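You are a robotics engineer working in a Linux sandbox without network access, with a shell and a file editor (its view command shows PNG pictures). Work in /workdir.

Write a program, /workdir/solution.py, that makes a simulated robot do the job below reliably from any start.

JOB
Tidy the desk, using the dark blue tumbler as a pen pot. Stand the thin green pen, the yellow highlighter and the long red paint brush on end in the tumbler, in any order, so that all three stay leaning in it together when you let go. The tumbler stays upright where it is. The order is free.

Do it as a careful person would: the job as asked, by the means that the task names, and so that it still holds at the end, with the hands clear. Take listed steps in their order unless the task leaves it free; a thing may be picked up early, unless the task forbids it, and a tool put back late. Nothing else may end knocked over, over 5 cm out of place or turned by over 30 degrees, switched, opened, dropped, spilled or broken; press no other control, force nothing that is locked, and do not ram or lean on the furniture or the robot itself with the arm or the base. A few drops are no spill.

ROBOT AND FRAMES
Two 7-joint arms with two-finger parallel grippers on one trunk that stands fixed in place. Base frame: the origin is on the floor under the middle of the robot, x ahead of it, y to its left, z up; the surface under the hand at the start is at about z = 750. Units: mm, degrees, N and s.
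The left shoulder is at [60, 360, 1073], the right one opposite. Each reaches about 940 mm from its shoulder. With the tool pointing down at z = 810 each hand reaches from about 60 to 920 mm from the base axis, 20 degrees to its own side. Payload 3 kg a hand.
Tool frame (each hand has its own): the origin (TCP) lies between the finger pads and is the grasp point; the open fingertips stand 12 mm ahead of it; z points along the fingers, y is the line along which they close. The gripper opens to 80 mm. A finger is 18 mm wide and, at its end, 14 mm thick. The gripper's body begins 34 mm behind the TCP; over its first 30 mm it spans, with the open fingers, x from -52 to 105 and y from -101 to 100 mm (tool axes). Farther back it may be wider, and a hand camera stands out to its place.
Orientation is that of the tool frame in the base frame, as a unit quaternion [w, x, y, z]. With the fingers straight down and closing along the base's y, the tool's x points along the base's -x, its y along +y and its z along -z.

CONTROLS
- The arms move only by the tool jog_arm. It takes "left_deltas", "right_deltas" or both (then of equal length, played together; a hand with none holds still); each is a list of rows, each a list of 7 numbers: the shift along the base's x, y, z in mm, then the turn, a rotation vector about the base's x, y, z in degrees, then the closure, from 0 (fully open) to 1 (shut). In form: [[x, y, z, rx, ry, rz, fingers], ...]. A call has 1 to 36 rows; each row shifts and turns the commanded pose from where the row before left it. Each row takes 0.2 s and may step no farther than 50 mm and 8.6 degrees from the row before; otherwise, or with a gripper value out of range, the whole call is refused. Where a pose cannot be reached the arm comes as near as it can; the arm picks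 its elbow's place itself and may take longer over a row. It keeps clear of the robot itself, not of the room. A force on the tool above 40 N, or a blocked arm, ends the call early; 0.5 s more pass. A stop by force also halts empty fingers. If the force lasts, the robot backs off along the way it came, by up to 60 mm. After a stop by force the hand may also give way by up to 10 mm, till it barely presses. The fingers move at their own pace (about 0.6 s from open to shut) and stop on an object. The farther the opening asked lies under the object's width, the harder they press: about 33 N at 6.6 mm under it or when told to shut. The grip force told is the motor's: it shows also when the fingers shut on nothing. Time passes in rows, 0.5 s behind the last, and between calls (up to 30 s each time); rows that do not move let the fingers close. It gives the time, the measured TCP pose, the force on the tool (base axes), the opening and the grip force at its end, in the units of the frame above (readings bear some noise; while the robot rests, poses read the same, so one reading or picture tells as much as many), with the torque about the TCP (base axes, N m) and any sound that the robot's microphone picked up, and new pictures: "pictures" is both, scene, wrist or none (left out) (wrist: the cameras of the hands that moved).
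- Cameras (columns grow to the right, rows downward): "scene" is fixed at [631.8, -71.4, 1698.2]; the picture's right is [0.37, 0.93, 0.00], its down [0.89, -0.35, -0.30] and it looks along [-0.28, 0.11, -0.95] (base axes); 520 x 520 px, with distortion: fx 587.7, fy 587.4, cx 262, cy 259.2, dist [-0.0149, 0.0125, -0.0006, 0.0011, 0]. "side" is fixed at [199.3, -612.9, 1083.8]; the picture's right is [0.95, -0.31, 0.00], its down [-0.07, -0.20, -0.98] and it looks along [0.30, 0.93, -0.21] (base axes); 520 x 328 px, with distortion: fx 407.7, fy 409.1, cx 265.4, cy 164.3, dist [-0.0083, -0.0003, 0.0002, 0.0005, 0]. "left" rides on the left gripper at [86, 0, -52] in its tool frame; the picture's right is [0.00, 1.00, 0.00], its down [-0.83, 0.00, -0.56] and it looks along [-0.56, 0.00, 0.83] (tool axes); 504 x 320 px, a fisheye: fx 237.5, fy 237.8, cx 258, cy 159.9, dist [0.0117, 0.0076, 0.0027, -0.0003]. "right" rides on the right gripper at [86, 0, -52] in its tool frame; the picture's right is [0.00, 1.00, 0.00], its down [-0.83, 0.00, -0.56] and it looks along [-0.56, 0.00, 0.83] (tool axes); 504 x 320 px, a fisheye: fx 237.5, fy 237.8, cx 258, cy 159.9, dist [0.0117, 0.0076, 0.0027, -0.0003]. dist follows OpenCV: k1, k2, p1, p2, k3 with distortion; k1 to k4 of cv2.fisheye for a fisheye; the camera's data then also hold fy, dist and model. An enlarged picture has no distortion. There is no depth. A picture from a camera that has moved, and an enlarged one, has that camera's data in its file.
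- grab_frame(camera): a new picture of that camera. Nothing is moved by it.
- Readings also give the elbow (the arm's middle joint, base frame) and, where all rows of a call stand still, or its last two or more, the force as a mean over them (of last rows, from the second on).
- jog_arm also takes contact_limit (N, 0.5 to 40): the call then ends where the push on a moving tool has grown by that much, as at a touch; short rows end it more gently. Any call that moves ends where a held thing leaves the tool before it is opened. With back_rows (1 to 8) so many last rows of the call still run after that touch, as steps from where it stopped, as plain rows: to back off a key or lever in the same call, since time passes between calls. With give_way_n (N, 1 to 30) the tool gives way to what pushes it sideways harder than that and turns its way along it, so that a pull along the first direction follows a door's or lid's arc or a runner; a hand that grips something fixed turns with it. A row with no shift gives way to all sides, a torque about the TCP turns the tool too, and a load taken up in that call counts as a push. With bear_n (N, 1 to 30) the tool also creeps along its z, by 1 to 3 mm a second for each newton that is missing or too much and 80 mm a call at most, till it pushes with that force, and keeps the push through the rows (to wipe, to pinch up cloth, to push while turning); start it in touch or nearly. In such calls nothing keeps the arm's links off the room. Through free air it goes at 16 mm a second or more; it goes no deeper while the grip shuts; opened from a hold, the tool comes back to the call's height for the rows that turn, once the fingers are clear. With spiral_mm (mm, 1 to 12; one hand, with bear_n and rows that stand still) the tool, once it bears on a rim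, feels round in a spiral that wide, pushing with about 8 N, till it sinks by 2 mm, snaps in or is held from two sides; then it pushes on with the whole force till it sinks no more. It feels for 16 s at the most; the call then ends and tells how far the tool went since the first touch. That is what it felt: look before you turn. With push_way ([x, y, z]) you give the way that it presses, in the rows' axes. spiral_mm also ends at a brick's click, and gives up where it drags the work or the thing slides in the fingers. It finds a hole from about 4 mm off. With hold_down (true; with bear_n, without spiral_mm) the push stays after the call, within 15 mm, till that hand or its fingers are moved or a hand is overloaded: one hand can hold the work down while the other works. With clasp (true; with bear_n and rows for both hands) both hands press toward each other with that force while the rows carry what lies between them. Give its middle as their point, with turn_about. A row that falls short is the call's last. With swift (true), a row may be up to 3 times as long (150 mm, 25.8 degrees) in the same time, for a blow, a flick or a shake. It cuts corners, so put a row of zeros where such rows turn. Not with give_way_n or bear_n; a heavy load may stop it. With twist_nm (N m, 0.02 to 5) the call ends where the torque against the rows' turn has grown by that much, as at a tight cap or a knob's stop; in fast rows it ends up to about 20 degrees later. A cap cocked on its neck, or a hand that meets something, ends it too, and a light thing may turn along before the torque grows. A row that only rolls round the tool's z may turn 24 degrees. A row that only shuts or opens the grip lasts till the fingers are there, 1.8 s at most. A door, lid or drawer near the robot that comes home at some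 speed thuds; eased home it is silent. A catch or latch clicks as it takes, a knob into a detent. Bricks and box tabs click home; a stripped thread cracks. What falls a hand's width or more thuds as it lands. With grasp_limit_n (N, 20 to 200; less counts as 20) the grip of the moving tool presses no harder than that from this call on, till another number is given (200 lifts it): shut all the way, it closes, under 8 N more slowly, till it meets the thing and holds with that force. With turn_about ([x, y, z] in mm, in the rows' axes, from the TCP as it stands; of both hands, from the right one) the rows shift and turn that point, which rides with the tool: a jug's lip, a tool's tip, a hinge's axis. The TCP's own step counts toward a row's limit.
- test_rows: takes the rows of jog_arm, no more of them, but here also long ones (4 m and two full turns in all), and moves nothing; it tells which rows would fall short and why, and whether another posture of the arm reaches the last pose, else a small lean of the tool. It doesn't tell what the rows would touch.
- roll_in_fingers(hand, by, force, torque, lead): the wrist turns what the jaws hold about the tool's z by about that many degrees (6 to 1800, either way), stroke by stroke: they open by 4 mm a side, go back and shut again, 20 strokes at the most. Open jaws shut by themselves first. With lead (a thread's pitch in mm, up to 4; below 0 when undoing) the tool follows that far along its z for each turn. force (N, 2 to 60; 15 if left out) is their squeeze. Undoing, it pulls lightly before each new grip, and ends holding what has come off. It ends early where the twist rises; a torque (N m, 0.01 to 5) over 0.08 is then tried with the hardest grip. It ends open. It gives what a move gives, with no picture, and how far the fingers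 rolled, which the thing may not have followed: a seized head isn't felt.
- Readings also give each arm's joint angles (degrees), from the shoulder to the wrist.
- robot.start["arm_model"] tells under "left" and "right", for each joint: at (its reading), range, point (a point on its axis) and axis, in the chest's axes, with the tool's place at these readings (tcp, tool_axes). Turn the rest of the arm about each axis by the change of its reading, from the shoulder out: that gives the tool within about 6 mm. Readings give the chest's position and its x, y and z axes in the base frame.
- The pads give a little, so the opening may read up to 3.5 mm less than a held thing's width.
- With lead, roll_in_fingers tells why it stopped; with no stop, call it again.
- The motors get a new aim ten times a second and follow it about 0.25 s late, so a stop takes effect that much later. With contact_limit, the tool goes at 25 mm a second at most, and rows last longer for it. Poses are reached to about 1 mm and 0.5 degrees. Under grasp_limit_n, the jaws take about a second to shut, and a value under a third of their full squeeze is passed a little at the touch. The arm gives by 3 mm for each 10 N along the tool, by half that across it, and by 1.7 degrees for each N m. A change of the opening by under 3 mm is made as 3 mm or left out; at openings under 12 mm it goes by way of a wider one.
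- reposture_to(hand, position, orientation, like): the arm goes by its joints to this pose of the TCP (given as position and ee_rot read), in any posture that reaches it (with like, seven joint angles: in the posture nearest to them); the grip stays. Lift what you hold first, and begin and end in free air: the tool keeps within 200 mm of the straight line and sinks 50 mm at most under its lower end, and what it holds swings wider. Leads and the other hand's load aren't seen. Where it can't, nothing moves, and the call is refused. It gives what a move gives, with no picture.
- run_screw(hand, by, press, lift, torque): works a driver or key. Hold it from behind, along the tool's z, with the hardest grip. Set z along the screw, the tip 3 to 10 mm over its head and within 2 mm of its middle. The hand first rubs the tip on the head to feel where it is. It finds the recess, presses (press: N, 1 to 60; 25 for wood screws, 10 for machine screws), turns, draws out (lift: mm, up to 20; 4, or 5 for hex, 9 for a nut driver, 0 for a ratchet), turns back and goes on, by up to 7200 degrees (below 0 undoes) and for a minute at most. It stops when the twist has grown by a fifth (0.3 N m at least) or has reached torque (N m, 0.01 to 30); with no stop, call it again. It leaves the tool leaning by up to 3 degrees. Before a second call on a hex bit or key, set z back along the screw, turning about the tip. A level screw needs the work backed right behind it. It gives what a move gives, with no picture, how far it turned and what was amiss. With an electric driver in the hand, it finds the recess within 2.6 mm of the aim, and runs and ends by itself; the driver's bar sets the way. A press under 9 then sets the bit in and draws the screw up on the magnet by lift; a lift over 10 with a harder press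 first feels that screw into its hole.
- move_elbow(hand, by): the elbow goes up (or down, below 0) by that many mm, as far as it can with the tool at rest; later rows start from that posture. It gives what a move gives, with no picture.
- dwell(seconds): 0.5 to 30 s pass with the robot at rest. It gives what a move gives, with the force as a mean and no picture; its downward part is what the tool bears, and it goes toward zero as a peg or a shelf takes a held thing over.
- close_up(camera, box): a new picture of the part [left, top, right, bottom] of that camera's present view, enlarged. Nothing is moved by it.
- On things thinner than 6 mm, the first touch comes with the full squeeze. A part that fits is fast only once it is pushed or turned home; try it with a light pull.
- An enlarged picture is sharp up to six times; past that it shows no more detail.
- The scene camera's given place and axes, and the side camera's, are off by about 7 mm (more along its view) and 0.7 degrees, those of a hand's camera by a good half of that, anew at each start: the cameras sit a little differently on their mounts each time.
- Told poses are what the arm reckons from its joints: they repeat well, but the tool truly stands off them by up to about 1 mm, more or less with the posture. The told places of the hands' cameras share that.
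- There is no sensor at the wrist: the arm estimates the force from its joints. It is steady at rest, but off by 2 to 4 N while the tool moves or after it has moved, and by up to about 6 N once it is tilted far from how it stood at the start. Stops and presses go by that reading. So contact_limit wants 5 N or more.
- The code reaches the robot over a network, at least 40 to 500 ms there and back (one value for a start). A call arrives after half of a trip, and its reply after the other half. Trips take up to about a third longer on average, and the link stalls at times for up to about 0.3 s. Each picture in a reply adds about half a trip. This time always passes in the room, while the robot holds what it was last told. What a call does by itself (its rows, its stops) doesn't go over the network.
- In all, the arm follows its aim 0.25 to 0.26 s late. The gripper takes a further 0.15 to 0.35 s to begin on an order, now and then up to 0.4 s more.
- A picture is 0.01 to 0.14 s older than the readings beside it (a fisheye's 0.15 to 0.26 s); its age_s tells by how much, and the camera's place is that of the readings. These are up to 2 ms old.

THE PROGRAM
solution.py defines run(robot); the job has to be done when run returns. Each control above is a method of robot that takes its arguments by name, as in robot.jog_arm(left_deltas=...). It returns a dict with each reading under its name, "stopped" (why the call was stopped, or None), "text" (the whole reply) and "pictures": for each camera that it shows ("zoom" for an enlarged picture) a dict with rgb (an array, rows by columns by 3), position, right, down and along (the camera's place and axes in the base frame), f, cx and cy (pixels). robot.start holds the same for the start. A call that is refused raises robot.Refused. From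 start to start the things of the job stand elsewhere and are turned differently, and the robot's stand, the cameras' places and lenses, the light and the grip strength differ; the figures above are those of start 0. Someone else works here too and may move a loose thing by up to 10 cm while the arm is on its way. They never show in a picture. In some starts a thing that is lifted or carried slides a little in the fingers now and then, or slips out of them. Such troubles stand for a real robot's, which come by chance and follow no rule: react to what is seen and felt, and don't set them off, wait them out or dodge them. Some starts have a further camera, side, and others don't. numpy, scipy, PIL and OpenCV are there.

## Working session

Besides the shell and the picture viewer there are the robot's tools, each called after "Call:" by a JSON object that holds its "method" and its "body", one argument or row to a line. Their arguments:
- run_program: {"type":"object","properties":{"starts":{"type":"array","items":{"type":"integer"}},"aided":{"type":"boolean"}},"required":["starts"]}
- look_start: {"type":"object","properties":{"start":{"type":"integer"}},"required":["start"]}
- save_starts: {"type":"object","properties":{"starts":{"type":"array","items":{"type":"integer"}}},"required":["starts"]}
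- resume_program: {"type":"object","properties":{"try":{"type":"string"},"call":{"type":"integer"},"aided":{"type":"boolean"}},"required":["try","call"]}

Start 0 reads:
time_s: 0.0
left_position: [490.7, 378.7, 1182.3]
left_ee_rot: [0.0, 0.0, 1.0, 0.0]
left_force: [0.0, 0.0, 0.0]
left_ft_torque: [0.0, 0.0, 0.0]
left_opening: 80.1
left_grip_force: 0.0
left_joint angles: [-0.2, -23.4, -1.9, 126.4, -0.8, 76.9, -1.7]
left_elbow: [10.0, 363.0, 1396.1]
right_position: [591.7, -131.6, 1099.8]
right_ee_rot: [0.0, 0.0, 1.0, 0.0]
right_force: [0.0, 0.0, 0.0]
right_ft_torque: [0.0, 0.0, 0.0]
right_opening: 80.1
right_grip_force: 0.0
right_joint angles: [18.7, 4.2, 4.6, 109.0, -0.4, 66.8, 23.5]
right_elbow: [157.0, -319.8, 1382.0]
chest position: [-0.1, -0.1, 1073.0]
chest axes: [[1.0, -0.0002, 0.0], [0.0002, 1.0, 0.0], [0.0, 0.0, 1.0]]
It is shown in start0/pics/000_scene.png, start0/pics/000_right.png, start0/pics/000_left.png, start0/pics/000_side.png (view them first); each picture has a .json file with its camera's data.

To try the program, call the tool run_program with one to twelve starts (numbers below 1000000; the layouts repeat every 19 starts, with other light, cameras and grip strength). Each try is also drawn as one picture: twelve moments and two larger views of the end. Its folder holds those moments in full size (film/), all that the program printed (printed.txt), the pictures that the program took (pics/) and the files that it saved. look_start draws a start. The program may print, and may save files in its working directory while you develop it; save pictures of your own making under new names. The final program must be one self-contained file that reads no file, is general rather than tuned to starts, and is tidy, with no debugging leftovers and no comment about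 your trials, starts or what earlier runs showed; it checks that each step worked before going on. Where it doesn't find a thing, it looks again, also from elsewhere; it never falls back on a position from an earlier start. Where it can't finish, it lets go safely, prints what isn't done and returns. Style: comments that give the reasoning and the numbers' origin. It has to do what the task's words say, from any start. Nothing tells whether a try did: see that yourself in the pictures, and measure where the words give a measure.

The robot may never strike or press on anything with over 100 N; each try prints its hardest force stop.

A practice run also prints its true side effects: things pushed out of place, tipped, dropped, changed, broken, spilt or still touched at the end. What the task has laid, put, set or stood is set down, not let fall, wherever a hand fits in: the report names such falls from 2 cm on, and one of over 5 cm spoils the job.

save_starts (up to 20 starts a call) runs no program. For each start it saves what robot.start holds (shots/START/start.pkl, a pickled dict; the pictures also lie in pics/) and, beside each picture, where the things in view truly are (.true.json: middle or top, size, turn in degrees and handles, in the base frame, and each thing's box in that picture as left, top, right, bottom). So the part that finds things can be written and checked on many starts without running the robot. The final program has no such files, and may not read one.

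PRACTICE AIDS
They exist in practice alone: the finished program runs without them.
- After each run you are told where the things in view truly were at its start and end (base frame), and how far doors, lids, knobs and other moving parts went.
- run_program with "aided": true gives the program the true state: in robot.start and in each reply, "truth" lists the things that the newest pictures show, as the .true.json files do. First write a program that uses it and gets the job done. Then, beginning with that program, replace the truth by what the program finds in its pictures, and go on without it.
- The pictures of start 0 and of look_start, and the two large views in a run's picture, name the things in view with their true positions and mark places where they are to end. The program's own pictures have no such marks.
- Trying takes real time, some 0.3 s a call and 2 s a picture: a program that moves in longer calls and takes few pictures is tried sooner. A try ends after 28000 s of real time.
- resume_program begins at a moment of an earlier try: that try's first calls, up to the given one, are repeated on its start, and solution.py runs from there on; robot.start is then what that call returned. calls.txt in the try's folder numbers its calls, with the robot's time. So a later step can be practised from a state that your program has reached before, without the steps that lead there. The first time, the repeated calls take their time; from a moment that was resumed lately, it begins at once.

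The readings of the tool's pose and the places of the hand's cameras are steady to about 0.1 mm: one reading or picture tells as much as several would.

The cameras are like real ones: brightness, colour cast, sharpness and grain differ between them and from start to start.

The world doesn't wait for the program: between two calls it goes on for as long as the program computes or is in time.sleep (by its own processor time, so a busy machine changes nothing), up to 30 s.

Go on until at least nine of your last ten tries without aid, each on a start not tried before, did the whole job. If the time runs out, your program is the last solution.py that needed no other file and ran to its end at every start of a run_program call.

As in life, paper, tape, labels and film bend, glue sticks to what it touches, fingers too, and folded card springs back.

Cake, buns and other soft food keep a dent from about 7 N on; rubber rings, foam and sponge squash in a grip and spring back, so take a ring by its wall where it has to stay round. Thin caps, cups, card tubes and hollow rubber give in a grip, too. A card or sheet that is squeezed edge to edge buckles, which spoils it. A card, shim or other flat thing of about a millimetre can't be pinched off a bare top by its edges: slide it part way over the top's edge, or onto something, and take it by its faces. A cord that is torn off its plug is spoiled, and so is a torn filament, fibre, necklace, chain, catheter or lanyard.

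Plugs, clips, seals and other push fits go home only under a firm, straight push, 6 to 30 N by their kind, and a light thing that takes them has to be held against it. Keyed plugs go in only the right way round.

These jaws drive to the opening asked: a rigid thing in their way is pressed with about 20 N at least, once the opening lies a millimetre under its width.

```bash
cd /workdir; ls -laR . | head -50; cat start0/pics/*.json; nproc; free -g; python3 -c "import cv2, scipy, numpy, sys; print(sys.version, cv2.__version__, scipy.__version__, numpy.__version__)"; pip list 2>/dev/null
```

```text
.:
total 16
drwxr-xr-x  4 agent agent 4096 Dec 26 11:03 .
drwxr-xr-x 22 root  root  4096 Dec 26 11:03 ..
drwxr-xr-x  2 agent agent 4096 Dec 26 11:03 pics
drwxr-xr-x  3 agent agent 4096 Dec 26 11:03 start0

./pics:
total 8
drwxr-xr-x 2 agent agent 4096 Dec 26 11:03 .
drwxr-xr-x 4 agent agent 4096 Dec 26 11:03 ..

./start0:
total 12
drwxr-xr-x 3 agent agent 4096 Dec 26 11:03 .
drwxr-xr-x 4 agent agent 4096 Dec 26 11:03 ..
drwxr-xr-x 2 agent agent 4096 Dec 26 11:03 pics

./start0/pics:
total 1188
drwxr-xr-x 2 agent agent   4096 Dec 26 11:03 .
drwxr-xr-x 3 agent agent   4096 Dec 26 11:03 ..
-rw-r--r-- 1 agent agent    267 Jan  1  1970 000_left.json
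-rw-r--r-- 1 agent agent 264696 Jan  1  1970 000_left.png
-rw-r--r-- 1 agent agent    268 Jan  1  1970 000_right.json
-rw-r--r-- 1 agent agent 246229 Jan  1  1970 000_right.png
-rw-r--r-- 1 agent agent    273 Jan  1  1970 000_scene.json
-rw-r--r-- 1 agent agent 376722 Jan  1  1970 000_scene.png
-rw-r--r-- 1 agent agent    276 Jan  1  1970 000_side.json
-rw-r--r-- 1 agent agent 297452 Jan  1  1970 000_side.png
{"position": [404.3, 377.9, 1235.5], "right": [0.0001, 1.0, -0.0012], "down": [0.827, 0.0006, 0.5624], "along": [0.5624, -0.001, -0.827], "f": 237.5, "cx": 258.0, "cy": 159.9, "fy": 237.8, "dist": [0.0117, 0.0076, 0.0027, -0.0003], "model": "fisheye", "age_s": 0.248}{"position": [504.4, -132.7, 1150.3], "right": [-0.0, 1.0, -0.0011], "down": [0.8263, 0.0007, 0.5632], "along": [0.5632, -0.001, -0.8263], "f": 237.5, "cx": 258.0, "cy": 159.9, "fy": 237.8, "dist": [0.0117, 0.0076, 0.0027, -0.0003], "model": "fisheye", "age_s": 0.219}{"position": [631.8, -71.4, 1698.2], "right": [0.369, 0.9294, 0.0], "down": [0.8873, -0.3523, -0.2976], "along": [-0.2766, 0.1098, -0.9547], "f": 587.7, "cx": 262.0, "cy": 259.2, "fy": 587.4, "dist": [-0.0149, 0.0125, -0.0006, 0.0011, 0], "model": "radial", "age_s": 0.041}{"position": [199.3, -612.9, 1083.8], "right": [0.9508, -0.3097, 0.0], "down": [-0.0652, -0.2003, -0.9776], "along": [0.3028, 0.9295, -0.2106], "f": 407.7, "cx": 265.4, "cy": 164.3, "fy": 409.1, "dist": [-0.0083, -0.0003, 0.0002, 0.0005, 0], "model": "radial", "age_s": 0.017}2
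               total        used        free      shared  buff/cache   available
Mem:               3           0           3           0           0           3
Swap:              0           0           0
3.13.15 (main, Aug  5 2026, 12:25:43) [GCC 15.3.0] 4.12.0 1.16.1 2.3.5
```

View /workdir/start0/pics/000_scene.png

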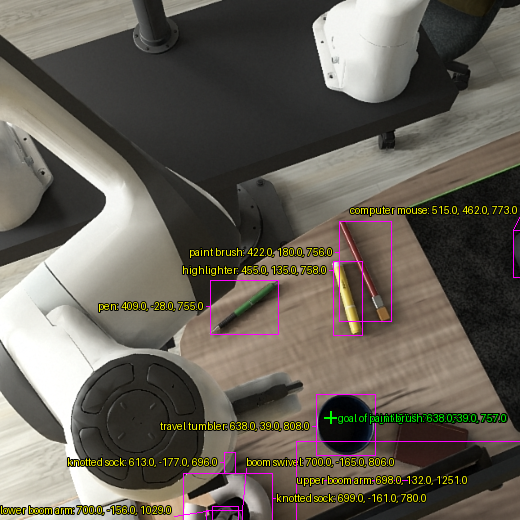

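View /workdir/start0/pics/000_right.png

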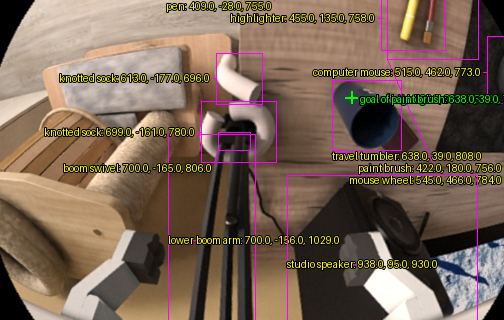

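View /workdir/start0/pics/000_left.png

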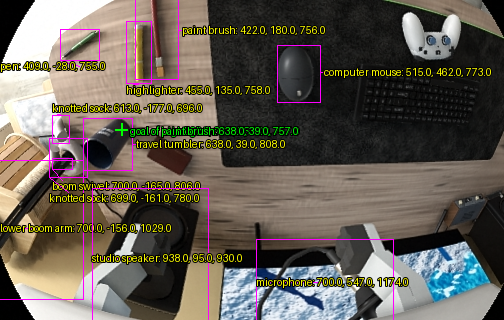

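View /workdir/start0/pics/000_side.png

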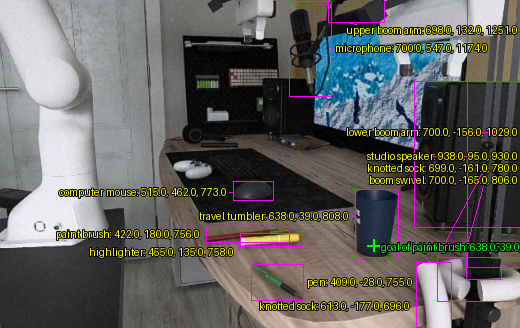

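Call:
{"method": "save_starts", "body": {
  "starts": [0,1,2,3,4,5,6,7,8,9,10,11,12,13,14,15,16,17,18]
}}

```text
shots/0: start.pkl, pics/000_scene.true.json, pics/000_right.true.json, pics/000_left.true.json, pics/000_side.true.json
shots/1: start.pkl, pics/000_scene.true.json, pics/000_right.true.json, pics/000_left.true.json, pics/000_side.true.json
shots/2: start.pkl, pics/000_scene.true.json, pics/000_right.true.json, pics/000_left.true.json, pics/000_side.true.json
shots/3: start.pkl, pics/000_scene.true.json, pics/000_right.true.json, pics/000_left.true.json, pics/000_side.true.json
shots/4: start.pkl, pics/000_scene.true.json, pics/000_right.true.json, pics/000_left.true.json, pics/000_side.true.json
shots/5: start.pkl, pics/000_scene.true.json, pics/000_right.true.json, pics/000_left.true.json, pics/000_side.true.json
shots/6: start.pkl, pics/000_scene.true.json, pics/000_right.true.json, pics/000_left.true.json, pics/000_side.true.json
shots/7: start.pkl, pics/000_scene.true.json, pics/000_right.true.json, pics/000_left.true.json, pics/000_side.true.json
shots/8: start.pkl, pics/000_scene.true.json, pics/000_right.true.json, pics/000_left.true.json, pics/000_side.true.json
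shots/9: start.pkl, pics/000_scene.true.json, pics/000_right.true.json, pics/000_left.true.json, pics/000_side.true.json
shots/10: start.pkl, pics/000_scene.true.json, pics/000_right.true.json, pics/000_left.true.json, pics/000_side.true.json
shots/11: start.pkl, pics/000_scene.true.json, pics/000_right.true.json, pics/000_left.true.json, pics/000_side.true.json
shots/12: start.pkl, pics/000_scene.true.json, pics/000_right.true.json, pics/000_left.true.json, pics/000_side.true.json
shots/13: start.pkl, pics/000_scene.true.json, pics/000_right.true.json, pics/000_left.true.json, pics/000_side.true.json
shots/14: start.pkl, pics/000_scene.true.json, pics/000_right.true.json, pics/000_left.true.json, pics/000_side.true.json
shots/15: start.pkl, pics/000_scene.true.json, pics/000_right.true.json, pics/000_left.true.json, pics/000_side.true.json
shots/16: start.pkl, pics/000_scene.true.json, pics/000_right.true.json, pics/000_left.true.json, pics/000_side.true.json
shots/17: start.pkl, pics/000_scene.true.json, pics/000_right.true.json, pics/000_left.true.json, pics/000_side.true.json
shots/18: start.pkl, pics/000_scene.true.json, pics/000_right.true.json, pics/000_left.true.json, pics/000_side.true.json
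```

```bash
cd /workdir; ls shots/0 shots/0/pics; cat shots/0/pics/000_scene.true.json; echo; python3 -c "
import pickle
d=pickle.load(open('shots/0/start.pkl','rb'))
for k,v in d.items():
    if k=='pictures':
        for c,p in v.items(): print(c,{a:(b if a!='rgb' else b.shape) for a,b in p.items()})
    else: print(k,repr(v))
"
```

```text
shots/0:
pics
start.pkl

shots/0/pics:
000_left.json
000_left.png
000_left.true.json
000_right.json
000_right.png
000_right.true.json
000_scene.json
000_scene.png
000_scene.true.json
000_side.json
000_side.png
000_side.true.json
{"time_s": 0.0, "things": [{"name": "pen", "centre": [409.0, -28.0, 755.0], "size": [142.0, 12.0, 10.0], "yaw": -72.0, "tilt": 0, "foot_top_z": [750.0, 760.0], "box": [210, 280, 278, 334]}, {"name": "travel tumbler", "centre": [638.0, 39.0, 808.0], "size": [80.0, 78.0, 115.0], "yaw": -101.0, "tilt": 0, "foot_top_z": [750.0, 865.0], "box": [316, 394, 375, 455]}, {"name": "highlighter", "centre": [455.0, 135.0, 758.0], "size": [122.0, 17.0, 17.0], "yaw": -7.0, "tilt": 0, "foot_top_z": [750.0, 767.0], "box": [333, 261, 362, 335]}, {"name": "paint brush", "centre": [422.0, 180.0, 756.0], "size": [183.0, 16.0, 12.0], "yaw": 0.0, "tilt": 0, "foot_top_z": [750.0, 762.0], "handles": [[400.0, 180.0, 756.0]], "box": [339, 221, 391, 321]}, {"name": "lower boom arm", "centre": [700.0, -156.0, 1029.0], "moves": "turns", "axis": [1.0, 0.0, 0.0], "pivot": [700.0, -166.0, 810.0], "now": -0.0, "shut_open": [-25.0, 20.0], "box": [212, 506, 238, 524]}, {"name": "microphone", "centre": [700.0, 547.0, 1174.0], "moves": "turns", "axis": [1.0, 0.0, 0.0], "pivot": [700.0, 390.0, 1230.0], "now": -0.0, "shut_open": [-35.0, 35.0]}, {"name": "boom swivel", "centre": [700.0, -165.0, 806.0], "moves": "turns", "axis": [0.0, 0.0, 1.0], "pivot":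 [700.0, -166.0, 750.0], "now": -0.0, "shut_open": [-20.0, 75.0], "box": [206, 510, 242, 524]}, {"name": "upper boom arm", "centre": [698.0, 132.0, 1251.0], "handles": [[700.0, 234.0, 1270.0]], "moves": "turns", "axis": [1.0, 0.0, 0.0], "pivot": [700.0, -141.0, 1255.0], "now": -0.0, "shut_open": [-20.0, 45.0], "box": [296, 441, 527, 524]}, {"name": "knotted sock", "centre": [699.0, -161.0, 780.0], "corners": [[729.0, -202.0, 787.0], [715.0, -112.0, 775.0], [655.0, -137.0, 775.0], [666.0, -196.0, 785.0]], "top_z": 790.0, "box": [183, 473, 272, 524]}, {"name": "knotted sock", "centre": [613.0, -177.0, 696.0], "corners": [[625.0, -131.0, 795.0], [625.0, -131.0, 795.0], [609.0, -195.0, 580.0], [609.0, -195.0, 580.0]], "top_z": 795.0, "box": [224, 452, 235, 473]}, {"name": "mouse wheel", "centre": [545.0, 466.0, 784.0], "moves": "turns", "axis": [0.14, -0.99, 0.0], "pivot": [545.0, 466.0, 784.0], "now": 0.0, "shut_open": [0.0, 360.0]}, {"name": "computer mouse", "centre": [515.0, 462.0, 773.0], "size": [72.0, 115.0, 41.0], "yaw": -82.0, "tilt": 0, "foot_top_z": [753.0, 794.0], "box": [513, 230, 527, 277]}, {"name": "studio speaker", "centre": [938.0, 95.0, 930.0], "size": [187.0, 225.0, 297.0], "yaw": -115.0, "tilt": 0, "foot_top_z": [781.0, 1079.0]}]}
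stopped None
text 'time_s: 0.0\nleft_position: [490.7, 378.7, 1182.3]\nleft_ee_rot: [0.0, 0.0, 1.0, 0.0]\nleft_force: [0.0, 0.0, 0.0]\nleft_ft_torque: [0.0, 0.0, 0.0]\nleft_opening: 80.1\nleft_grip_force: 0.0\nleft_joint angles: [-0.2, -23.4, -1.9, 126.4, -0.8, 76.9, -1.7]\nleft_elbow: [10.0, 363.0, 1396.1]\nright_position: [591.7, -131.6, 1099.8]\nright_ee_rot: [0.0, 0.0, 1.0, 0.0]\nright_force: [0.0, 0.0, 0.0]\nright_ft_torque: [0.0, 0.0, 0.0]\nright_opening: 80.1\nright_grip_force: 0.0\nright_joint angles: [18.7, 4.2, 4.6, 109.0, -0.4, 66.8, 23.5]\nright_elbow: [157.0, -319.8, 1382.0]\nchest position: [-0.1, -0.1, 1073.0]\nchest axes: [[1.0, -0.0002, 0.0], [0.0002, 1.0, 0.0], [0.0, 0.0, 1.0]]'
time_s 0.0
left_position [490.7, 378.7, 1182.3]
left_ee_rot [0.0, 0.0, 1.0, 0.0]
left_force [0.0, 0.0, 0.0]
left_ft_torque [0.0, 0.0, 0.0]
left_opening 80.1
left_grip_force 0.0
left_joint angles [-0.2, -23.4, -1.9, 126.4, -0.8, 76.9, -1.7]
left_elbow [10.0, 363.0, 1396.1]
right_position [591.7, -131.6, 1099.8]
right_ee_rot [0.0, 0.0, 1.0, 0.0]
right_force [0.0, 0.0, 0.0]
right_ft_torque [0.0, 0.0, 0.0]
right_opening 80.1
right_grip_force 0.0
right_joint angles [18.7, 4.2, 4.6, 109.0, -0.4, 66.8, 23.5]
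right_elbow [157.0, -319.8, 1382.0]
chest position [-0.1, -0.1, 1073.0]
chest axes [[1.0, -0.0002, 0.0], [0.0002, 1.0, 0.0], [0.0, 0.0, 1.0]]
scene {'position': array([ 631.8,  -71.4, 1698.2]), 'right': array([0.369 , 0.9294, 0.    ]), 'down': array([ 0.8873, -0.3523, -0.2976]), 'along': array([-0.2766,  0.1098, -0.9547]), 'f': 587.7, 'cx': 262.0, 'cy': 259.2, 'fy': 587.4, 'dist': array([-0.0149,  0.0125, -0.0006,  0.0011,  0.    ]), 'model': 'radial', 'age_s': 0.041, 'rgb': (520, 520, 3)}
right {'position': array([ 504.4, -132.7, 1150.3]), 'right': array([-0.    ,  1.    , -0.0011]), 'down': array([8.263e-01, 7.000e-04, 5.632e-01]), 'along': array([ 0.5632, -0.001 , -0.8263]), 'f': 237.5, 'cx': 258.0, 'cy': 159.9, 'fy': 237.8, 'dist': array([ 0.0117,  0.0076,  0.0027, -0.0003]), 'model': 'fisheye', 'age_s': 0.219, 'rgb': (320, 504, 3)}
left {'position': array([ 404.3,  377.9, 1235.5]), 'right': array([ 1.0e-04,  1.0e+00, -1.2e-03]), 'down': array([8.270e-01, 6.000e-04, 5.624e-01]), 'along': array([ 0.5624, -0.001 , -0.827 ]), 'f': 237.5, 'cx': 258.0, 'cy': 159.9, 'fy': 237.8, 'dist': array([ 0.0117,  0.0076,  0.0027, -0.0003]), 'model': 'fisheye', 'age_s': 0.248, 'rgb': (320, 504, 3)}
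side {'position': array([ 199.3, -612.9, 1083.8]), 'right': array([ 0.9508, -0.3097,  0.    ]), 'down': array([-0.0652, -0.2003, -0.9776]), 'along': array([ 0.3028,  0.9295, -0.2106]), 'f': 407.7, 'cx': 265.4, 'cy': 164.3, 'fy': 409.1, 'dist': array([-0.0083, -0.0003,  0.0002,  0.0005,  0.    ]), 'model': 'radial', 'age_s': 0.017, 'rgb': (328, 520, 3)}
arm_model {'left': {'at': [-0.16, -23.38, -1.93, 126.45, -0.79, 76.92, -1.74], 'range': [[-164.0, 164.0], [-99.0, 99.0], [-164.0, 164.0], [6.0, 174.0], [-164.0, 164.0], [-33.0, 179.0], [-209.0, 119.0]], 'point': [[60.0, 360.0, 0.0], [60.0, 360.0, 0.0], [-65.4, 359.7, 290.1], [10.3, 362.6, 322.8], [402.8, 375.8, 316.2], [402.8, 375.8, 316.2], [490.7, 378.5, 209.2]], 'axis': [[0.0, 0.0, -1.0], [-0.0027, 1.0, 0.0], [0.3968, 0.0011, -0.9179], [-0.0336, 0.9993, -0.0134], [-0.9736, -0.0297, 0.2263], [-0.0305, 0.9995, 0.0001], [0.0001, -0.0001, 1.0]], 'slides': [False, False, False, False, False, False, False], 'tcp': [490.7, 378.5, 109.2], 'tool_axes': [[-1.0, -0.0001, 0.0001], [-0.0001, 1.0, 0.0001], [-0.0001, 0.0001, -1.0]]}, 'right': {'at': [18.73, 4.19, 4.64, 109.01, -0.37, 66.78, 23.51], 'range': [[-164.0, 164.0], [-99.0, 99.0], [-164.0, 164.0], [6.0, 174.0], [-164.0, 164.0], [-33.0, 179.0], [-209.0, 119.0]], 'point': [[60.0, -360.0, 0.0], [60.0, -360.0, 0.0], [81.9, -352.6, 315.2], [157.4, -319.9, 309.1], [511.1, -166.7, 233.8], [511.1, -166.7, 233.8], [591.9, -131.5, 126.8]], 'axis': [[0.0, 0.0, 1.0], [-0.3211, 0.947, 0.0], [0.0693, 0.0235, 0.9973], [-0.3965, 0.918, 0.0059], [0.8429, 0.3667, -0.3937], [-0.3989, 0.917, 0.0], [0.0006, 0.0003, -1.0]], 'slides': [False, False, False, False, False, False, False], 'tcp': [591.9, -131.5, 26.8], 'tool_axes': [[-1.0, 0.0, -0.0006], [0.0, 1.0, 0.0003], [0.0006, 0.0003, -1.0]]}}
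```

```bash
cd /workdir; cat > tab.py <<'E'
import pickle, json, glob, sys
for s in map(int,sys.argv[1:]):
    d=pickle.load(open(f'shots/{s}/start.pkl','rb'))
    th={}
    for f in glob.glob(f'shots/{s}/pics/*.true.json'):
        for t in json.load(open(f))['things']: th[t['name']]=t
    print(s,'L',d['left_position'],d['left_ee_rot'],'R',d['right_position'],d['right_ee_rot'],'chest',d['chest position'],list(d['pictures']), d['pictures']['scene']['position'])
    for n in th:
        t=th[n]
        if n in('pen','highlighter','paint brush','travel tumbler'): print('    ',n,t['centre'],t['size'],t['yaw'],t['tilt'],t['foot_top_z'])
    print('    ',{n:th[n]['centre'] for n in th if n not in ('pen','highlighter','paint brush','travel tumbler')})
E
python3 tab.py $(seq 0 18)
python3 - <<'E'
import pickle, numpy as np, cv2
for cam in ['scene','left','right']:
    ims=[]
    for s in range(19):
        d=pickle.load(open(f'/workdir/shots/{s}/start.pkl','rb'))
        im=d['pictures'][cam]['rgb'][:,:,::-1].copy()
        cv2.putText(im,str(s),(5,25),0,0.9,(0,255,255),2)
        ims.append(im)
    ims.append(np.zeros_like(ims[0]))
    H=max(i.shape[0] for i in ims);W=max(i.shape[1] for i in ims)
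    ims=[np.pad(i,((0,H-i.shape[0]),(0,W-i.shape[1]),(0,0))) for i in ims]
    cv2.imwrite(f'/workdir/m_{cam}.png',np.vstack([np.hstack(ims[i:i+4]) for i in range(0,20,4)]))
E
```

```text
0 L [490.7, 378.7, 1182.3] [0.0, 0.0, 1.0, 0.0] R [591.7, -131.6, 1099.8] [0.0, 0.0, 1.0, 0.0] chest [-0.1, -0.1, 1073.0] ['scene', 'right', 'left', 'side'] [ 631.8  -71.4 1698.2]
     pen [409.0, -28.0, 755.0] [142.0, 12.0, 10.0] -72.0 0 [750.0, 760.0]
     travel tumbler [638.0, 39.0, 808.0] [80.0, 78.0, 115.0] -101.0 0 [750.0, 865.0]
     highlighter [455.0, 135.0, 758.0] [122.0, 17.0, 17.0] -7.0 0 [750.0, 767.0]
     paint brush [422.0, 180.0, 756.0] [183.0, 16.0, 12.0] 0.0 0 [750.0, 762.0]
     {'lower boom arm': [700.0, -156.0, 1029.0], 'microphone': [700.0, 547.0, 1174.0], 'boom swivel': [700.0, -165.0, 806.0], 'upper boom arm': [698.0, 132.0, 1251.0], 'knotted sock': [613.0, -177.0, 696.0], 'mouse wheel': [545.0, 466.0, 784.0], 'computer mouse': [515.0, 462.0, 773.0], 'studio speaker': [938.0, 95.0, 930.0]}
1 L [464.8, 350.0, 1090.8] [0.0, 0.0, 1.0, 0.0] R [408.1, -51.4, 1080.6] [0.001, 0.0, 1.0, 0.0] chest [-0.1, -0.2, 1073.0] ['scene', 'right', 'left', 'side'] [ 542.7  256.4 1737. ]
     pen [459.0, -73.0, 755.0] [142.0, 12.0, 10.0] -59.0 0 [750.0, 760.0]
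     travel tumbler [554.0, 163.0, 808.0] [80.0, 78.0, 115.0] 71.0 0 [750.0, 865.0]
     highlighter [350.0, 24.0, 758.0] [122.0, 17.0, 17.0] -69.0 0 [750.0, 767.0]
     paint brush [367.0, 200.0, 756.0] [183.0, 16.0, 12.0] 172.0 0 [750.0, 762.0]
     {'microphone': [650.0, 497.0, 1174.0], 'lower boom arm': [650.0, -206.0, 1029.0], 'upper boom arm': [648.0, 82.0, 1251.0], 'computer mouse': [465.0, 412.0, 773.0], 'black keyboard mute key': [450.0, 572.0, 774.0], 'black keyboard number pad enter key': [469.0, 572.0, 774.0], 'black keyboard calc key': [488.0, 573.0, 774.0], 'black keyboard plus key': [507.0, 573.0, 774.0], 'black keyboard number pad minus key': [526.0, 574.0, 774.0], 'black keyboard rec key': [545.0, 574.0, 774.0], 'black keyboard number pad dot key': [449.0, 591.0, 774.0], 'black keyboard number pad three key': [468.0, 591.0, 774.0]}
2 L [511.9, 425.8, 1134.3] [0.0, 0.0, 1.0, 0.0] R [567.5, -75.0, 1122.4] [0.0, 0.0, 1.0, 0.0] chest [-0.1, -0.1, 1073.0] ['scene', 'right', 'left', 'side'] [ 168.4   22.2 1759.6]
     pen [340.0, 67.0, 755.0] [142.0, 12.0, 10.0] 106.0 0 [750.0, 760.0]
     travel tumbler [512.0, -5.0, 808.0] [80.0, 78.0, 115.0] -138.0 0 [750.0, 865.0]
     highlighter [519.0, 131.0, 758.0] [122.0, 17.0, 17.0] -56.0 0 [750.0, 767.0]
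     paint brush [445.0, 253.0, 756.0] [183.0, 16.0, 12.0] 9.0 0 [750.0, 762.0]
     {'lower boom arm': [650.0, -156.0, 1029.0], 'microphone': [650.0, 547.0, 1174.0], 'upper boom arm': [648.0, 132.0, 1251.0], 'boom swivel': [650.0, -165.0, 806.0], 'mouse wheel': [495.0, 466.0, 784.0], 'knotted sock': [649.0, -161.0, 780.0], 'computer mouse': [465.0, 462.0, 773.0], 'studio speaker': [888.0, 95.0, 930.0], 'black keyboard plus key': [507.0, 623.0, 774.0], 'black keyboard calc key': [488.0, 623.0, 774.0], 'black keyboard number pad minus key': [526.0, 624.0, 774.0], 'black keyboard number pad enter key': [469.0, 622.0, 774.0]}
3 L [551.8, 241.1, 1170.6] [-0.001, 0.0, 1.0, 0.0] R [581.0, -210.0, 1149.7] [0.0, 0.0, 1.0, 0.0] chest [0.2, 0.0, 1073.0] ['scene', 'right', 'left', 'side'] [  11.4   45.2 1720.3]
     pen [374.0, -125.0, 755.0] [142.0, 12.0, 10.0] 88.0 0 [750.0, 760.0]
     travel tumbler [471.0, 17.0, 808.0] [80.0, 78.0, 115.0] 76.0 0 [750.0, 865.0]
     highlighter [351.0, 70.0, 758.0] [122.0, 17.0, 17.0] -162.0 0 [750.0, 767.0]
     paint brush [372.0, 130.0, 756.0] [183.0, 16.0, 12.0] 0.0 0 [750.0, 762.0]
     {'lower boom arm': [650.0, -206.0, 1029.0], 'upper boom arm': [648.0, 82.0, 1251.0], 'microphone': [650.0, 497.0, 1174.0], 'boom swivel': [650.0, -215.0, 806.0], 'knotted sock': [649.0, -211.0, 780.0], 'mouse wheel': [495.0, 416.0, 784.0], 'computer mouse': [465.0, 412.0, 773.0], 'leather wallet': [663.0, 113.0, 757.0]}
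4 L [505.8, 293.1, 1145.3] [0.0, 0.0, 1.0, 0.0] R [575.9, -161.2, 1111.8] [0.0, 0.0, 1.0, 0.0] chest [0.1, 0.2, 1073.1] ['scene', 'right', 'left', 'side'] [  56.4  -51.9 1720.7]
     pen [352.0, -6.0, 755.0] [142.0, 12.0, 10.0] -121.0 0 [750.0, 760.0]
     travel tumbler [523.0, 51.0, 808.0] [80.0, 78.0, 115.0] 140.0 0 [750.0, 865.0]
     highlighter [537.0, -72.0, 758.0] [122.0, 17.0, 17.0] 145.0 0 [750.0, 767.0]
     paint brush [372.0, 130.0, 756.0] [183.0, 16.0, 12.0] 0.0 0 [750.0, 762.0]
     {'lower boom arm': [650.0, -206.0, 1029.0], 'microphone': [650.0, 497.0, 1174.0], 'upper boom arm': [648.0, 82.0, 1251.0], 'boom swivel': [650.0, -215.0, 806.0], 'knotted sock': [563.0, -227.0, 696.0], 'mouse wheel': [495.0, 416.0, 784.0], 'computer mouse': [465.0, 412.0, 773.0], 'studio speaker': [888.0, 45.0, 930.0]}
5 L [408.3, 327.8, 1140.6] [0.001, 0.001, 1.0, 0.0] R [542.5, -53.0, 1135.9] [0.0, 0.0, 1.0, 0.0] chest [-0.1, -0.0, 1073.0] ['scene', 'right', 'left', 'side'] [ 465.4  227.3 1782.8]
     pen [385.0, 187.0, 755.0] [142.0, 12.0, 10.0] 6.0 0 [750.0, 760.0]
     travel tumbler [529.0, 173.0, 808.0] [80.0, 78.0, 115.0] 89.0 0 [750.0, 865.0]
     highlighter [583.0, -25.0, 758.0] [122.0, 17.0, 17.0] -157.0 0 [750.0, 767.0]
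     paint brush [440.0, 74.0, 756.0] [183.0, 16.0, 12.0] -4.0 0 [750.0, 762.0]
     {'upper boom arm': [648.0, 82.0, 1251.0], 'lower boom arm': [650.0, -206.0, 1029.0], 'microphone': [650.0, 497.0, 1174.0], 'boom swivel': [650.0, -215.0, 806.0], 'computer mouse': [465.0, 412.0, 773.0], 'knotted sock': [649.0, -211.0, 780.0], 'studio speaker': [888.0, 45.0, 930.0], 'leather wallet': [663.0, 114.0, 757.0], 'black keyboard mute key': [450.0, 572.0, 774.0], 'black keyboard number pad enter key': [469.0, 572.0, 774.0], 'black keyboard calc key': [488.0, 573.0, 774.0]}
6 L [509.7, 291.5, 1142.7] [0.0, 0.0, 1.0, 0.0] R [501.5, -158.3, 1127.9] [0.0, 0.0, 1.0, 0.0] chest [0.0, -0.1, 1072.9] ['scene', 'right', 'left', 'side'] [ 147.2  -83.7 1742.5]
     pen [343.0, -95.0, 755.0] [142.0, 12.0, 10.0] 90.0 0 [750.0, 760.0]
     travel tumbler [423.0, 30.0, 808.0] [80.0, 78.0, 115.0] 27.0 0 [750.0, 865.0]
     highlighter [559.0, -38.0, 758.0] [122.0, 17.0, 17.0] -53.0 0 [750.0, 767.0]
     paint brush [434.0, 155.0, 756.0] [183.0, 16.0, 12.0] -172.0 0 [750.0, 762.0]
     {'lower boom arm': [650.0, -256.0, 1029.0], 'microphone': [650.0, 447.0, 1174.0], 'upper boom arm': [648.0, 32.0, 1251.0], 'mouse wheel': [495.0, 366.0, 784.0], 'boom swivel': [650.0, -265.0, 806.0], 'computer mouse': [465.0, 362.0, 773.0], 'knotted sock': [649.0, -261.0, 780.0], 'black keyboard plus key': [507.0, 523.0, 774.0], 'black keyboard calc key': [488.0, 523.0, 774.0], 'black keyboard number pad minus key': [526.0, 524.0, 774.0], 'black keyboard number pad enter key': [469.0, 522.0, 774.0], 'black keyboard rec key': [545.0, 524.0, 774.0]}
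7 L [508.4, 389.3, 1159.9] [0.0, 0.001, 1.0, 0.001] R [572.5, -97.6, 1147.9] [0.0, 0.0, 1.0, 0.0] chest [0.0, 0.1, 1073.0] ['scene', 'right', 'left', 'side'] [ 254.9   83.3 1768.1]
     pen [492.0, 89.0, 755.0] [142.0, 12.0, 10.0] -9.0 0 [750.0, 760.0]
     travel tumbler [547.0, 234.0, 808.0] [80.0, 78.0, 115.0] -85.0 0 [750.0, 865.0]
     highlighter [491.0, -68.0, 758.0] [122.0, 17.0, 17.0] 4.0 0 [750.0, 767.0]
     paint brush [372.0, 180.0, 756.0] [183.0, 16.0, 12.0] 0.0 0 [750.0, 762.0]
     {'lower boom arm': [650.0, -156.0, 1029.0], 'microphone': [650.0, 547.0, 1174.0], 'upper boom arm': [648.0, 132.0, 1251.0], 'boom swivel': [650.0, -165.0, 806.0], 'knotted sock': [649.0, -161.0, 780.0], 'mouse wheel': [495.0, 466.0, 784.0], 'computer mouse': [465.0, 462.0, 773.0], 'studio speaker': [888.0, 95.0, 930.0]}
8 L [463.1, 144.7, 1144.7] [0.0, 0.0, 1.0, 0.0] R [494.3, -243.3, 1090.7] [0.0, 0.002, 1.0, 0.001] chest [-0.1, 0.1, 1073.1] ['scene', 'right', 'left', 'side'] [ 520.2 -125.6 1723.3]
     pen [404.0, -22.0, 755.0] [142.0, 12.0, 10.0] 115.0 0 [750.0, 760.0]
     travel tumbler [656.0, -53.0, 808.0] [80.0, 78.0, 115.0] -112.0 0 [750.0, 865.0]
     highlighter [530.0, -97.0, 758.0] [122.0, 17.0, 17.0] 124.0 0 [750.0, 767.0]
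     paint brush [422.0, 80.0, 756.0] [183.0, 16.0, 12.0] 0.0 0 [750.0, 762.0]
     {'lower boom arm': [700.0, -256.0, 1029.0], 'upper boom arm': [698.0, 32.0, 1251.0], 'boom swivel': [700.0, -265.0, 806.0], 'knotted sock': [613.0, -277.0, 696.0], 'microphone': [700.0, 447.0, 1174.0], 'mouse wheel': [545.0, 366.0, 784.0], 'computer mouse': [515.0, 362.0, 773.0]}
9 L [496.2, 338.7, 1132.2] [0.0, 0.0, 1.0, 0.0] R [473.8, -103.0, 1173.8] [0.001, 0.0, 1.0, 0.0] chest [-0.0, -0.0, 1073.0] ['scene', 'right', 'left', 'side'] [ 148.8  238.2 1725.5]
     pen [410.0, 95.0, 755.0] [142.0, 12.0, 10.0] -127.0 0 [750.0, 760.0]
     travel tumbler [583.0, 121.0, 808.0] [80.0, 78.0, 115.0] 92.0 0 [750.0, 865.0]
     highlighter [532.0, -64.0, 758.0] [122.0, 17.0, 17.0] -28.0 0 [750.0, 767.0]
     paint brush [461.0, 203.0, 756.0] [183.0, 16.0, 12.0] -5.0 0 [750.0, 762.0]
     {'microphone': [700.0, 497.0, 1174.0], 'lower boom arm': [700.0, -206.0, 1029.0], 'upper boom arm': [698.0, 82.0, 1251.0], 'computer mouse': [515.0, 412.0, 773.0], 'black keyboard mute key': [500.0, 572.0, 774.0], 'black keyboard number pad enter key': [519.0, 572.0, 774.0], 'black keyboard calc key': [538.0, 573.0, 774.0], 'black keyboard plus key': [557.0, 573.0, 774.0], 'black keyboard number pad minus key': [576.0, 574.0, 774.0], 'black keyboard number pad dot key': [500.0, 591.0, 774.0], 'black keyboard number pad three key': [519.0, 591.0, 774.0], 'black keyboard rec key': [595.0, 574.0, 774.0]}
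10 L [495.0, 299.2, 1151.7] [0.0, 0.0, 1.0, 0.0] R [573.3, -168.8, 1120.4] [0.001, 0.0, 1.0, 0.0] chest [-0.0, -0.1, 1073.1] ['scene', 'right', 'left', 'side'] [ 444.6  157.2 1740.9]
     pen [426.0, 40.0, 755.0] [142.0, 12.0, 10.0] 15.0 0 [750.0, 760.0]
     travel tumbler [559.0, 23.0, 808.0] [80.0, 78.0, 115.0] -73.0 0 [750.0, 865.0]
     highlighter [421.0, -67.0, 758.0] [122.0, 17.0, 17.0] -152.0 0 [750.0, 767.0]
     paint brush [473.0, 170.0, 756.0] [183.0, 16.0, 12.0] 8.0 0 [750.0, 762.0]
     {'lower boom arm': [700.0, -206.0, 1029.0], 'microphone': [700.0, 497.0, 1174.0], 'upper boom arm': [698.0, 82.0, 1251.0], 'boom swivel': [700.0, -215.0, 806.0], 'knotted sock': [613.0, -227.0, 696.0], 'computer mouse': [515.0, 412.0, 773.0]}
11 L [499.5, 270.2, 1153.6] [0.0, 0.0, 1.0, 0.0] R [546.4, -161.5, 1159.7] [0.0, 0.0, 1.0, 0.0] chest [0.0, 0.1, 1072.8] ['scene', 'right', 'left', 'side'] [ 251.7   63.1 1742. ]
     pen [521.0, 210.0, 755.0] [142.0, 12.0, 10.0] 14.0 0 [750.0, 760.0]
     travel tumbler [511.0, -15.0, 808.0] [80.0, 78.0, 115.0] 109.0 0 [750.0, 865.0]
     highlighter [424.0, -136.0, 758.0] [122.0, 17.0, 17.0] 104.0 0 [750.0, 767.0]
     paint brush [422.0, 144.0, 756.0] [183.0, 16.0, 12.0] -92.0 0 [750.0, 762.0]
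     {'lower boom arm': [650.0, -206.0, 1029.0], 'upper boom arm': [648.0, 82.0, 1251.0], 'microphone': [650.0, 497.0, 1174.0], 'boom swivel': [650.0, -215.0, 806.0], 'knotted sock': [649.0, -211.0, 780.0], 'computer mouse': [465.0, 412.0, 773.0]}
12 L [492.9, 301.5, 1149.7] [0.0, 0.0, 1.0, 0.0] R [535.1, -142.3, 1105.5] [0.0, 0.001, 1.0, 0.0] chest [-0.1, -0.0, 1073.1] ['scene', 'right', 'left', 'side'] [  73.9  -34.3 1690.8]
     pen [361.0, 87.0, 755.0] [142.0, 12.0, 10.0] 70.0 0 [750.0, 760.0]
     travel tumbler [533.0, -98.0, 808.0] [80.0, 78.0, 115.0] 3.0 0 [750.0, 865.0]
     highlighter [432.0, 107.0, 758.0] [122.0, 17.0, 17.0] -81.0 0 [750.0, 767.0]
     paint brush [538.0, 111.0, 756.0] [183.0, 16.0, 12.0] 53.0 0 [750.0, 762.0]
     {'lower boom arm': [650.0, -206.0, 1029.0], 'microphone': [650.0, 497.0, 1174.0], 'upper boom arm': [648.0, 82.0, 1251.0], 'boom swivel': [650.0, -215.0, 806.0], 'knotted sock': [563.0, -227.0, 696.0], 'mouse wheel': [495.0, 416.0, 784.0], 'computer mouse': [465.0, 412.0, 773.0], 'studio speaker': [888.0, 45.0, 930.0]}
13 L [536.9, 319.0, 1108.4] [0.0, 0.0, 1.0, 0.0] R [558.0, -274.7, 1176.6] [-0.001, 0.002, 1.0, 0.002] chest [-0.1, 0.1, 1073.1] ['scene', 'right', 'left', 'side'] [  58.5   24.3 1753. ]
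     pen [363.0, -95.0, 755.0] [142.0, 12.0, 10.0] 43.0 0 [750.0, 760.0]
     travel tumbler [416.0, 86.0, 808.0] [80.0, 78.0, 115.0] 37.0 0 [750.0, 865.0]
     highlighter [615.0, -93.0, 758.0] [122.0, 17.0, 17.0] 118.0 0 [750.0, 767.0]
     paint brush [399.0, 172.0, 756.0] [183.0, 16.0, 12.0] -1.0 0 [750.0, 762.0]
     {'lower boom arm': [650.0, -256.0, 1029.0], 'microphone': [650.0, 447.0, 1174.0], 'upper boom arm': [648.0, 32.0, 1251.0], 'computer mouse': [465.0, 362.0, 773.0], 'boom swivel': [650.0, -265.0, 806.0], 'black keyboard number pad minus key': [526.0, 524.0, 774.0], 'black keyboard rec key': [545.0, 524.0, 774.0], 'black keyboard plus key': [507.0, 523.0, 774.0], 'black keyboard calc key': [488.0, 523.0, 774.0], 'black keyboard number pad enter key': [469.0, 522.0, 774.0], 'black keyboard mute key': [450.0, 522.0, 774.0], 'black keyboard star key': [526.0, 543.0, 774.0]}
14 L [465.6, 136.6, 1126.4] [0.0, 0.0, 1.0, 0.0] R [529.9, -290.5, 1094.9] [-0.001, 0.0, 1.0, 0.0] chest [-0.1, 0.1, 1073.1] ['scene', 'right', 'left', 'side'] [ 560.7 -143.1 1714.4]
     pen [453.0, -102.0, 755.0] [142.0, 12.0, 10.0] 8.0 0 [750.0, 760.0]
     travel tumbler [542.0, -2.0, 808.0] [80.0, 78.0, 115.0] -138.0 0 [750.0, 865.0]
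     highlighter [487.0, -164.0, 758.0] [122.0, 17.0, 17.0] 169.0 0 [750.0, 767.0]
     paint brush [436.0, 157.0, 756.0] [183.0, 16.0, 12.0] 9.0 0 [750.0, 762.0]
     {'lower boom arm': [650.0, -256.0, 1029.0], 'upper boom arm': [648.0, 32.0, 1251.0], 'boom swivel': [650.0, -265.0, 806.0], 'knotted sock': [563.0, -277.0, 696.0], 'microphone': [650.0, 447.0, 1174.0], 'mouse wheel': [495.0, 366.0, 784.0], 'computer mouse': [465.0, 362.0, 773.0], 'leather wallet': [663.0, 64.0, 757.0]}
15 L [469.2, 258.6, 1088.2] [0.0, 0.0, 1.0, 0.0] R [551.1, -94.1, 1128.1] [0.0, 0.0, 1.0, 0.0] chest [-0.1, -0.0, 1073.0] ['scene', 'right', 'left', 'side'] [  78.8   84.5 1746.2]
     pen [462.0, 49.0, 755.0] [142.0, 12.0, 10.0] -161.0 0 [750.0, 760.0]
     travel tumbler [539.0, 189.0, 808.0] [80.0, 78.0, 115.0] -10.0 0 [750.0, 865.0]
     highlighter [535.0, -71.0, 758.0] [122.0, 17.0, 17.0] 45.0 0 [750.0, 767.0]
     paint brush [343.0, 194.0, 756.0] [183.0, 16.0, 12.0] -11.0 0 [750.0, 762.0]
     {'lower boom arm': [650.0, -206.0, 1029.0], 'upper boom arm': [648.0, 82.0, 1251.0], 'microphone': [650.0, 497.0, 1174.0], 'mouse wheel': [495.0, 416.0, 784.0], 'computer mouse': [465.0, 412.0, 773.0], 'boom swivel': [650.0, -215.0, 806.0], 'knotted sock': [649.0, -211.0, 780.0], 'leather wallet': [663.0, 114.0, 757.0], 'studio speaker': [888.0, 45.0, 930.0], 'black keyboard number pad enter key': [469.0, 572.0, 774.0], 'black keyboard mute key': [450.0, 572.0, 774.0], 'black keyboard calc key': [488.0, 573.0, 774.0]}
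16 L [470.9, 239.7, 1142.5] [0.0, 0.001, 1.0, 0.0] R [456.4, -165.2, 1120.9] [0.0, 0.0, 1.0, 0.0] chest [-0.0, 0.1, 1073.1] ['scene', 'right', 'left', 'side'] [ 554.5  194.5 1738.3]
     pen [342.0, 23.0, 755.0] [142.0, 12.0, 10.0] -153.0 0 [750.0, 760.0]
     travel tumbler [516.0, -30.0, 808.0] [80.0, 78.0, 115.0] -48.0 0 [750.0, 865.0]
     highlighter [514.0, -127.0, 758.0] [122.0, 17.0, 17.0] 170.0 0 [750.0, 767.0]
     paint brush [352.0, 165.0, 756.0] [183.0, 16.0, 12.0] 22.0 0 [750.0, 762.0]
     {'lower boom arm': [650.0, -206.0, 1029.0], 'upper boom arm': [648.0, 82.0, 1251.0], 'microphone': [650.0, 497.0, 1174.0], 'boom swivel': [650.0, -215.0, 806.0], 'knotted sock': [563.0, -227.0, 696.0], 'computer mouse': [465.0, 412.0, 773.0], 'leather wallet': [663.0, 113.0, 757.0]}
17 L [565.2, 244.0, 1155.9] [0.0, 0.0, 1.0, 0.0] R [609.5, -318.2, 1133.4] [0.0, 0.0, 1.0, 0.0] chest [-0.2, 0.1, 1073.1] ['scene', 'right', 'left', 'side'] [ 503.5 -190.  1770.2]
     pen [448.0, -1.0, 755.0] [142.0, 12.0, 10.0] 142.0 0 [750.0, 760.0]
     travel tumbler [616.0, -42.0, 808.0] [80.0, 78.0, 115.0] -102.0 0 [750.0, 865.0]
     highlighter [473.0, -155.0, 758.0] [122.0, 17.0, 17.0] -104.0 0 [750.0, 767.0]
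     paint brush [439.0, 156.0, 756.0] [183.0, 16.0, 12.0] 162.0 0 [750.0, 762.0]
     {'lower boom arm': [650.0, -206.0, 1029.0], 'upper boom arm': [648.0, 82.0, 1251.0], 'microphone': [650.0, 497.0, 1174.0], 'boom swivel': [650.0, -215.0, 806.0], 'knotted sock': [563.0, -227.0, 696.0], 'mouse wheel': [495.0, 416.0, 784.0], 'leather wallet': [663.0, 113.0, 757.0], 'computer mouse': [465.0, 412.0, 773.0], 'studio speaker': [888.0, 45.0, 930.0]}
18 L [524.0, 211.1, 1185.6] [0.0, 0.0, 1.0, 0.001] R [570.9, -307.8, 1182.7] [0.0, 0.0, 1.0, 0.0] chest [0.0, 0.2, 1072.8] ['scene', 'right', 'left', 'side'] [ 500.8  116.7 1788.4]
     pen [513.0, -94.0, 755.0] [142.0, 12.0, 10.0] 141.0 0 [750.0, 760.0]
     travel tumbler [498.0, 42.0, 808.0] [80.0, 78.0, 115.0] -156.0 0 [750.0, 865.0]
     highlighter [409.0, -21.0, 758.0] [122.0, 17.0, 17.0] -82.0 0 [750.0, 767.0]
     paint brush [362.0, -47.0, 756.0] [183.0, 16.0, 12.0] -94.0 0 [750.0, 762.0]
     {'upper boom arm': [648.0, 82.0, 1251.0], 'lower boom arm': [650.0, -206.0, 1029.0], 'microphone': [650.0, 497.0, 1174.0], 'boom swivel': [650.0, -215.0, 806.0], 'knotted sock': [649.0, -211.0, 780.0]}
```

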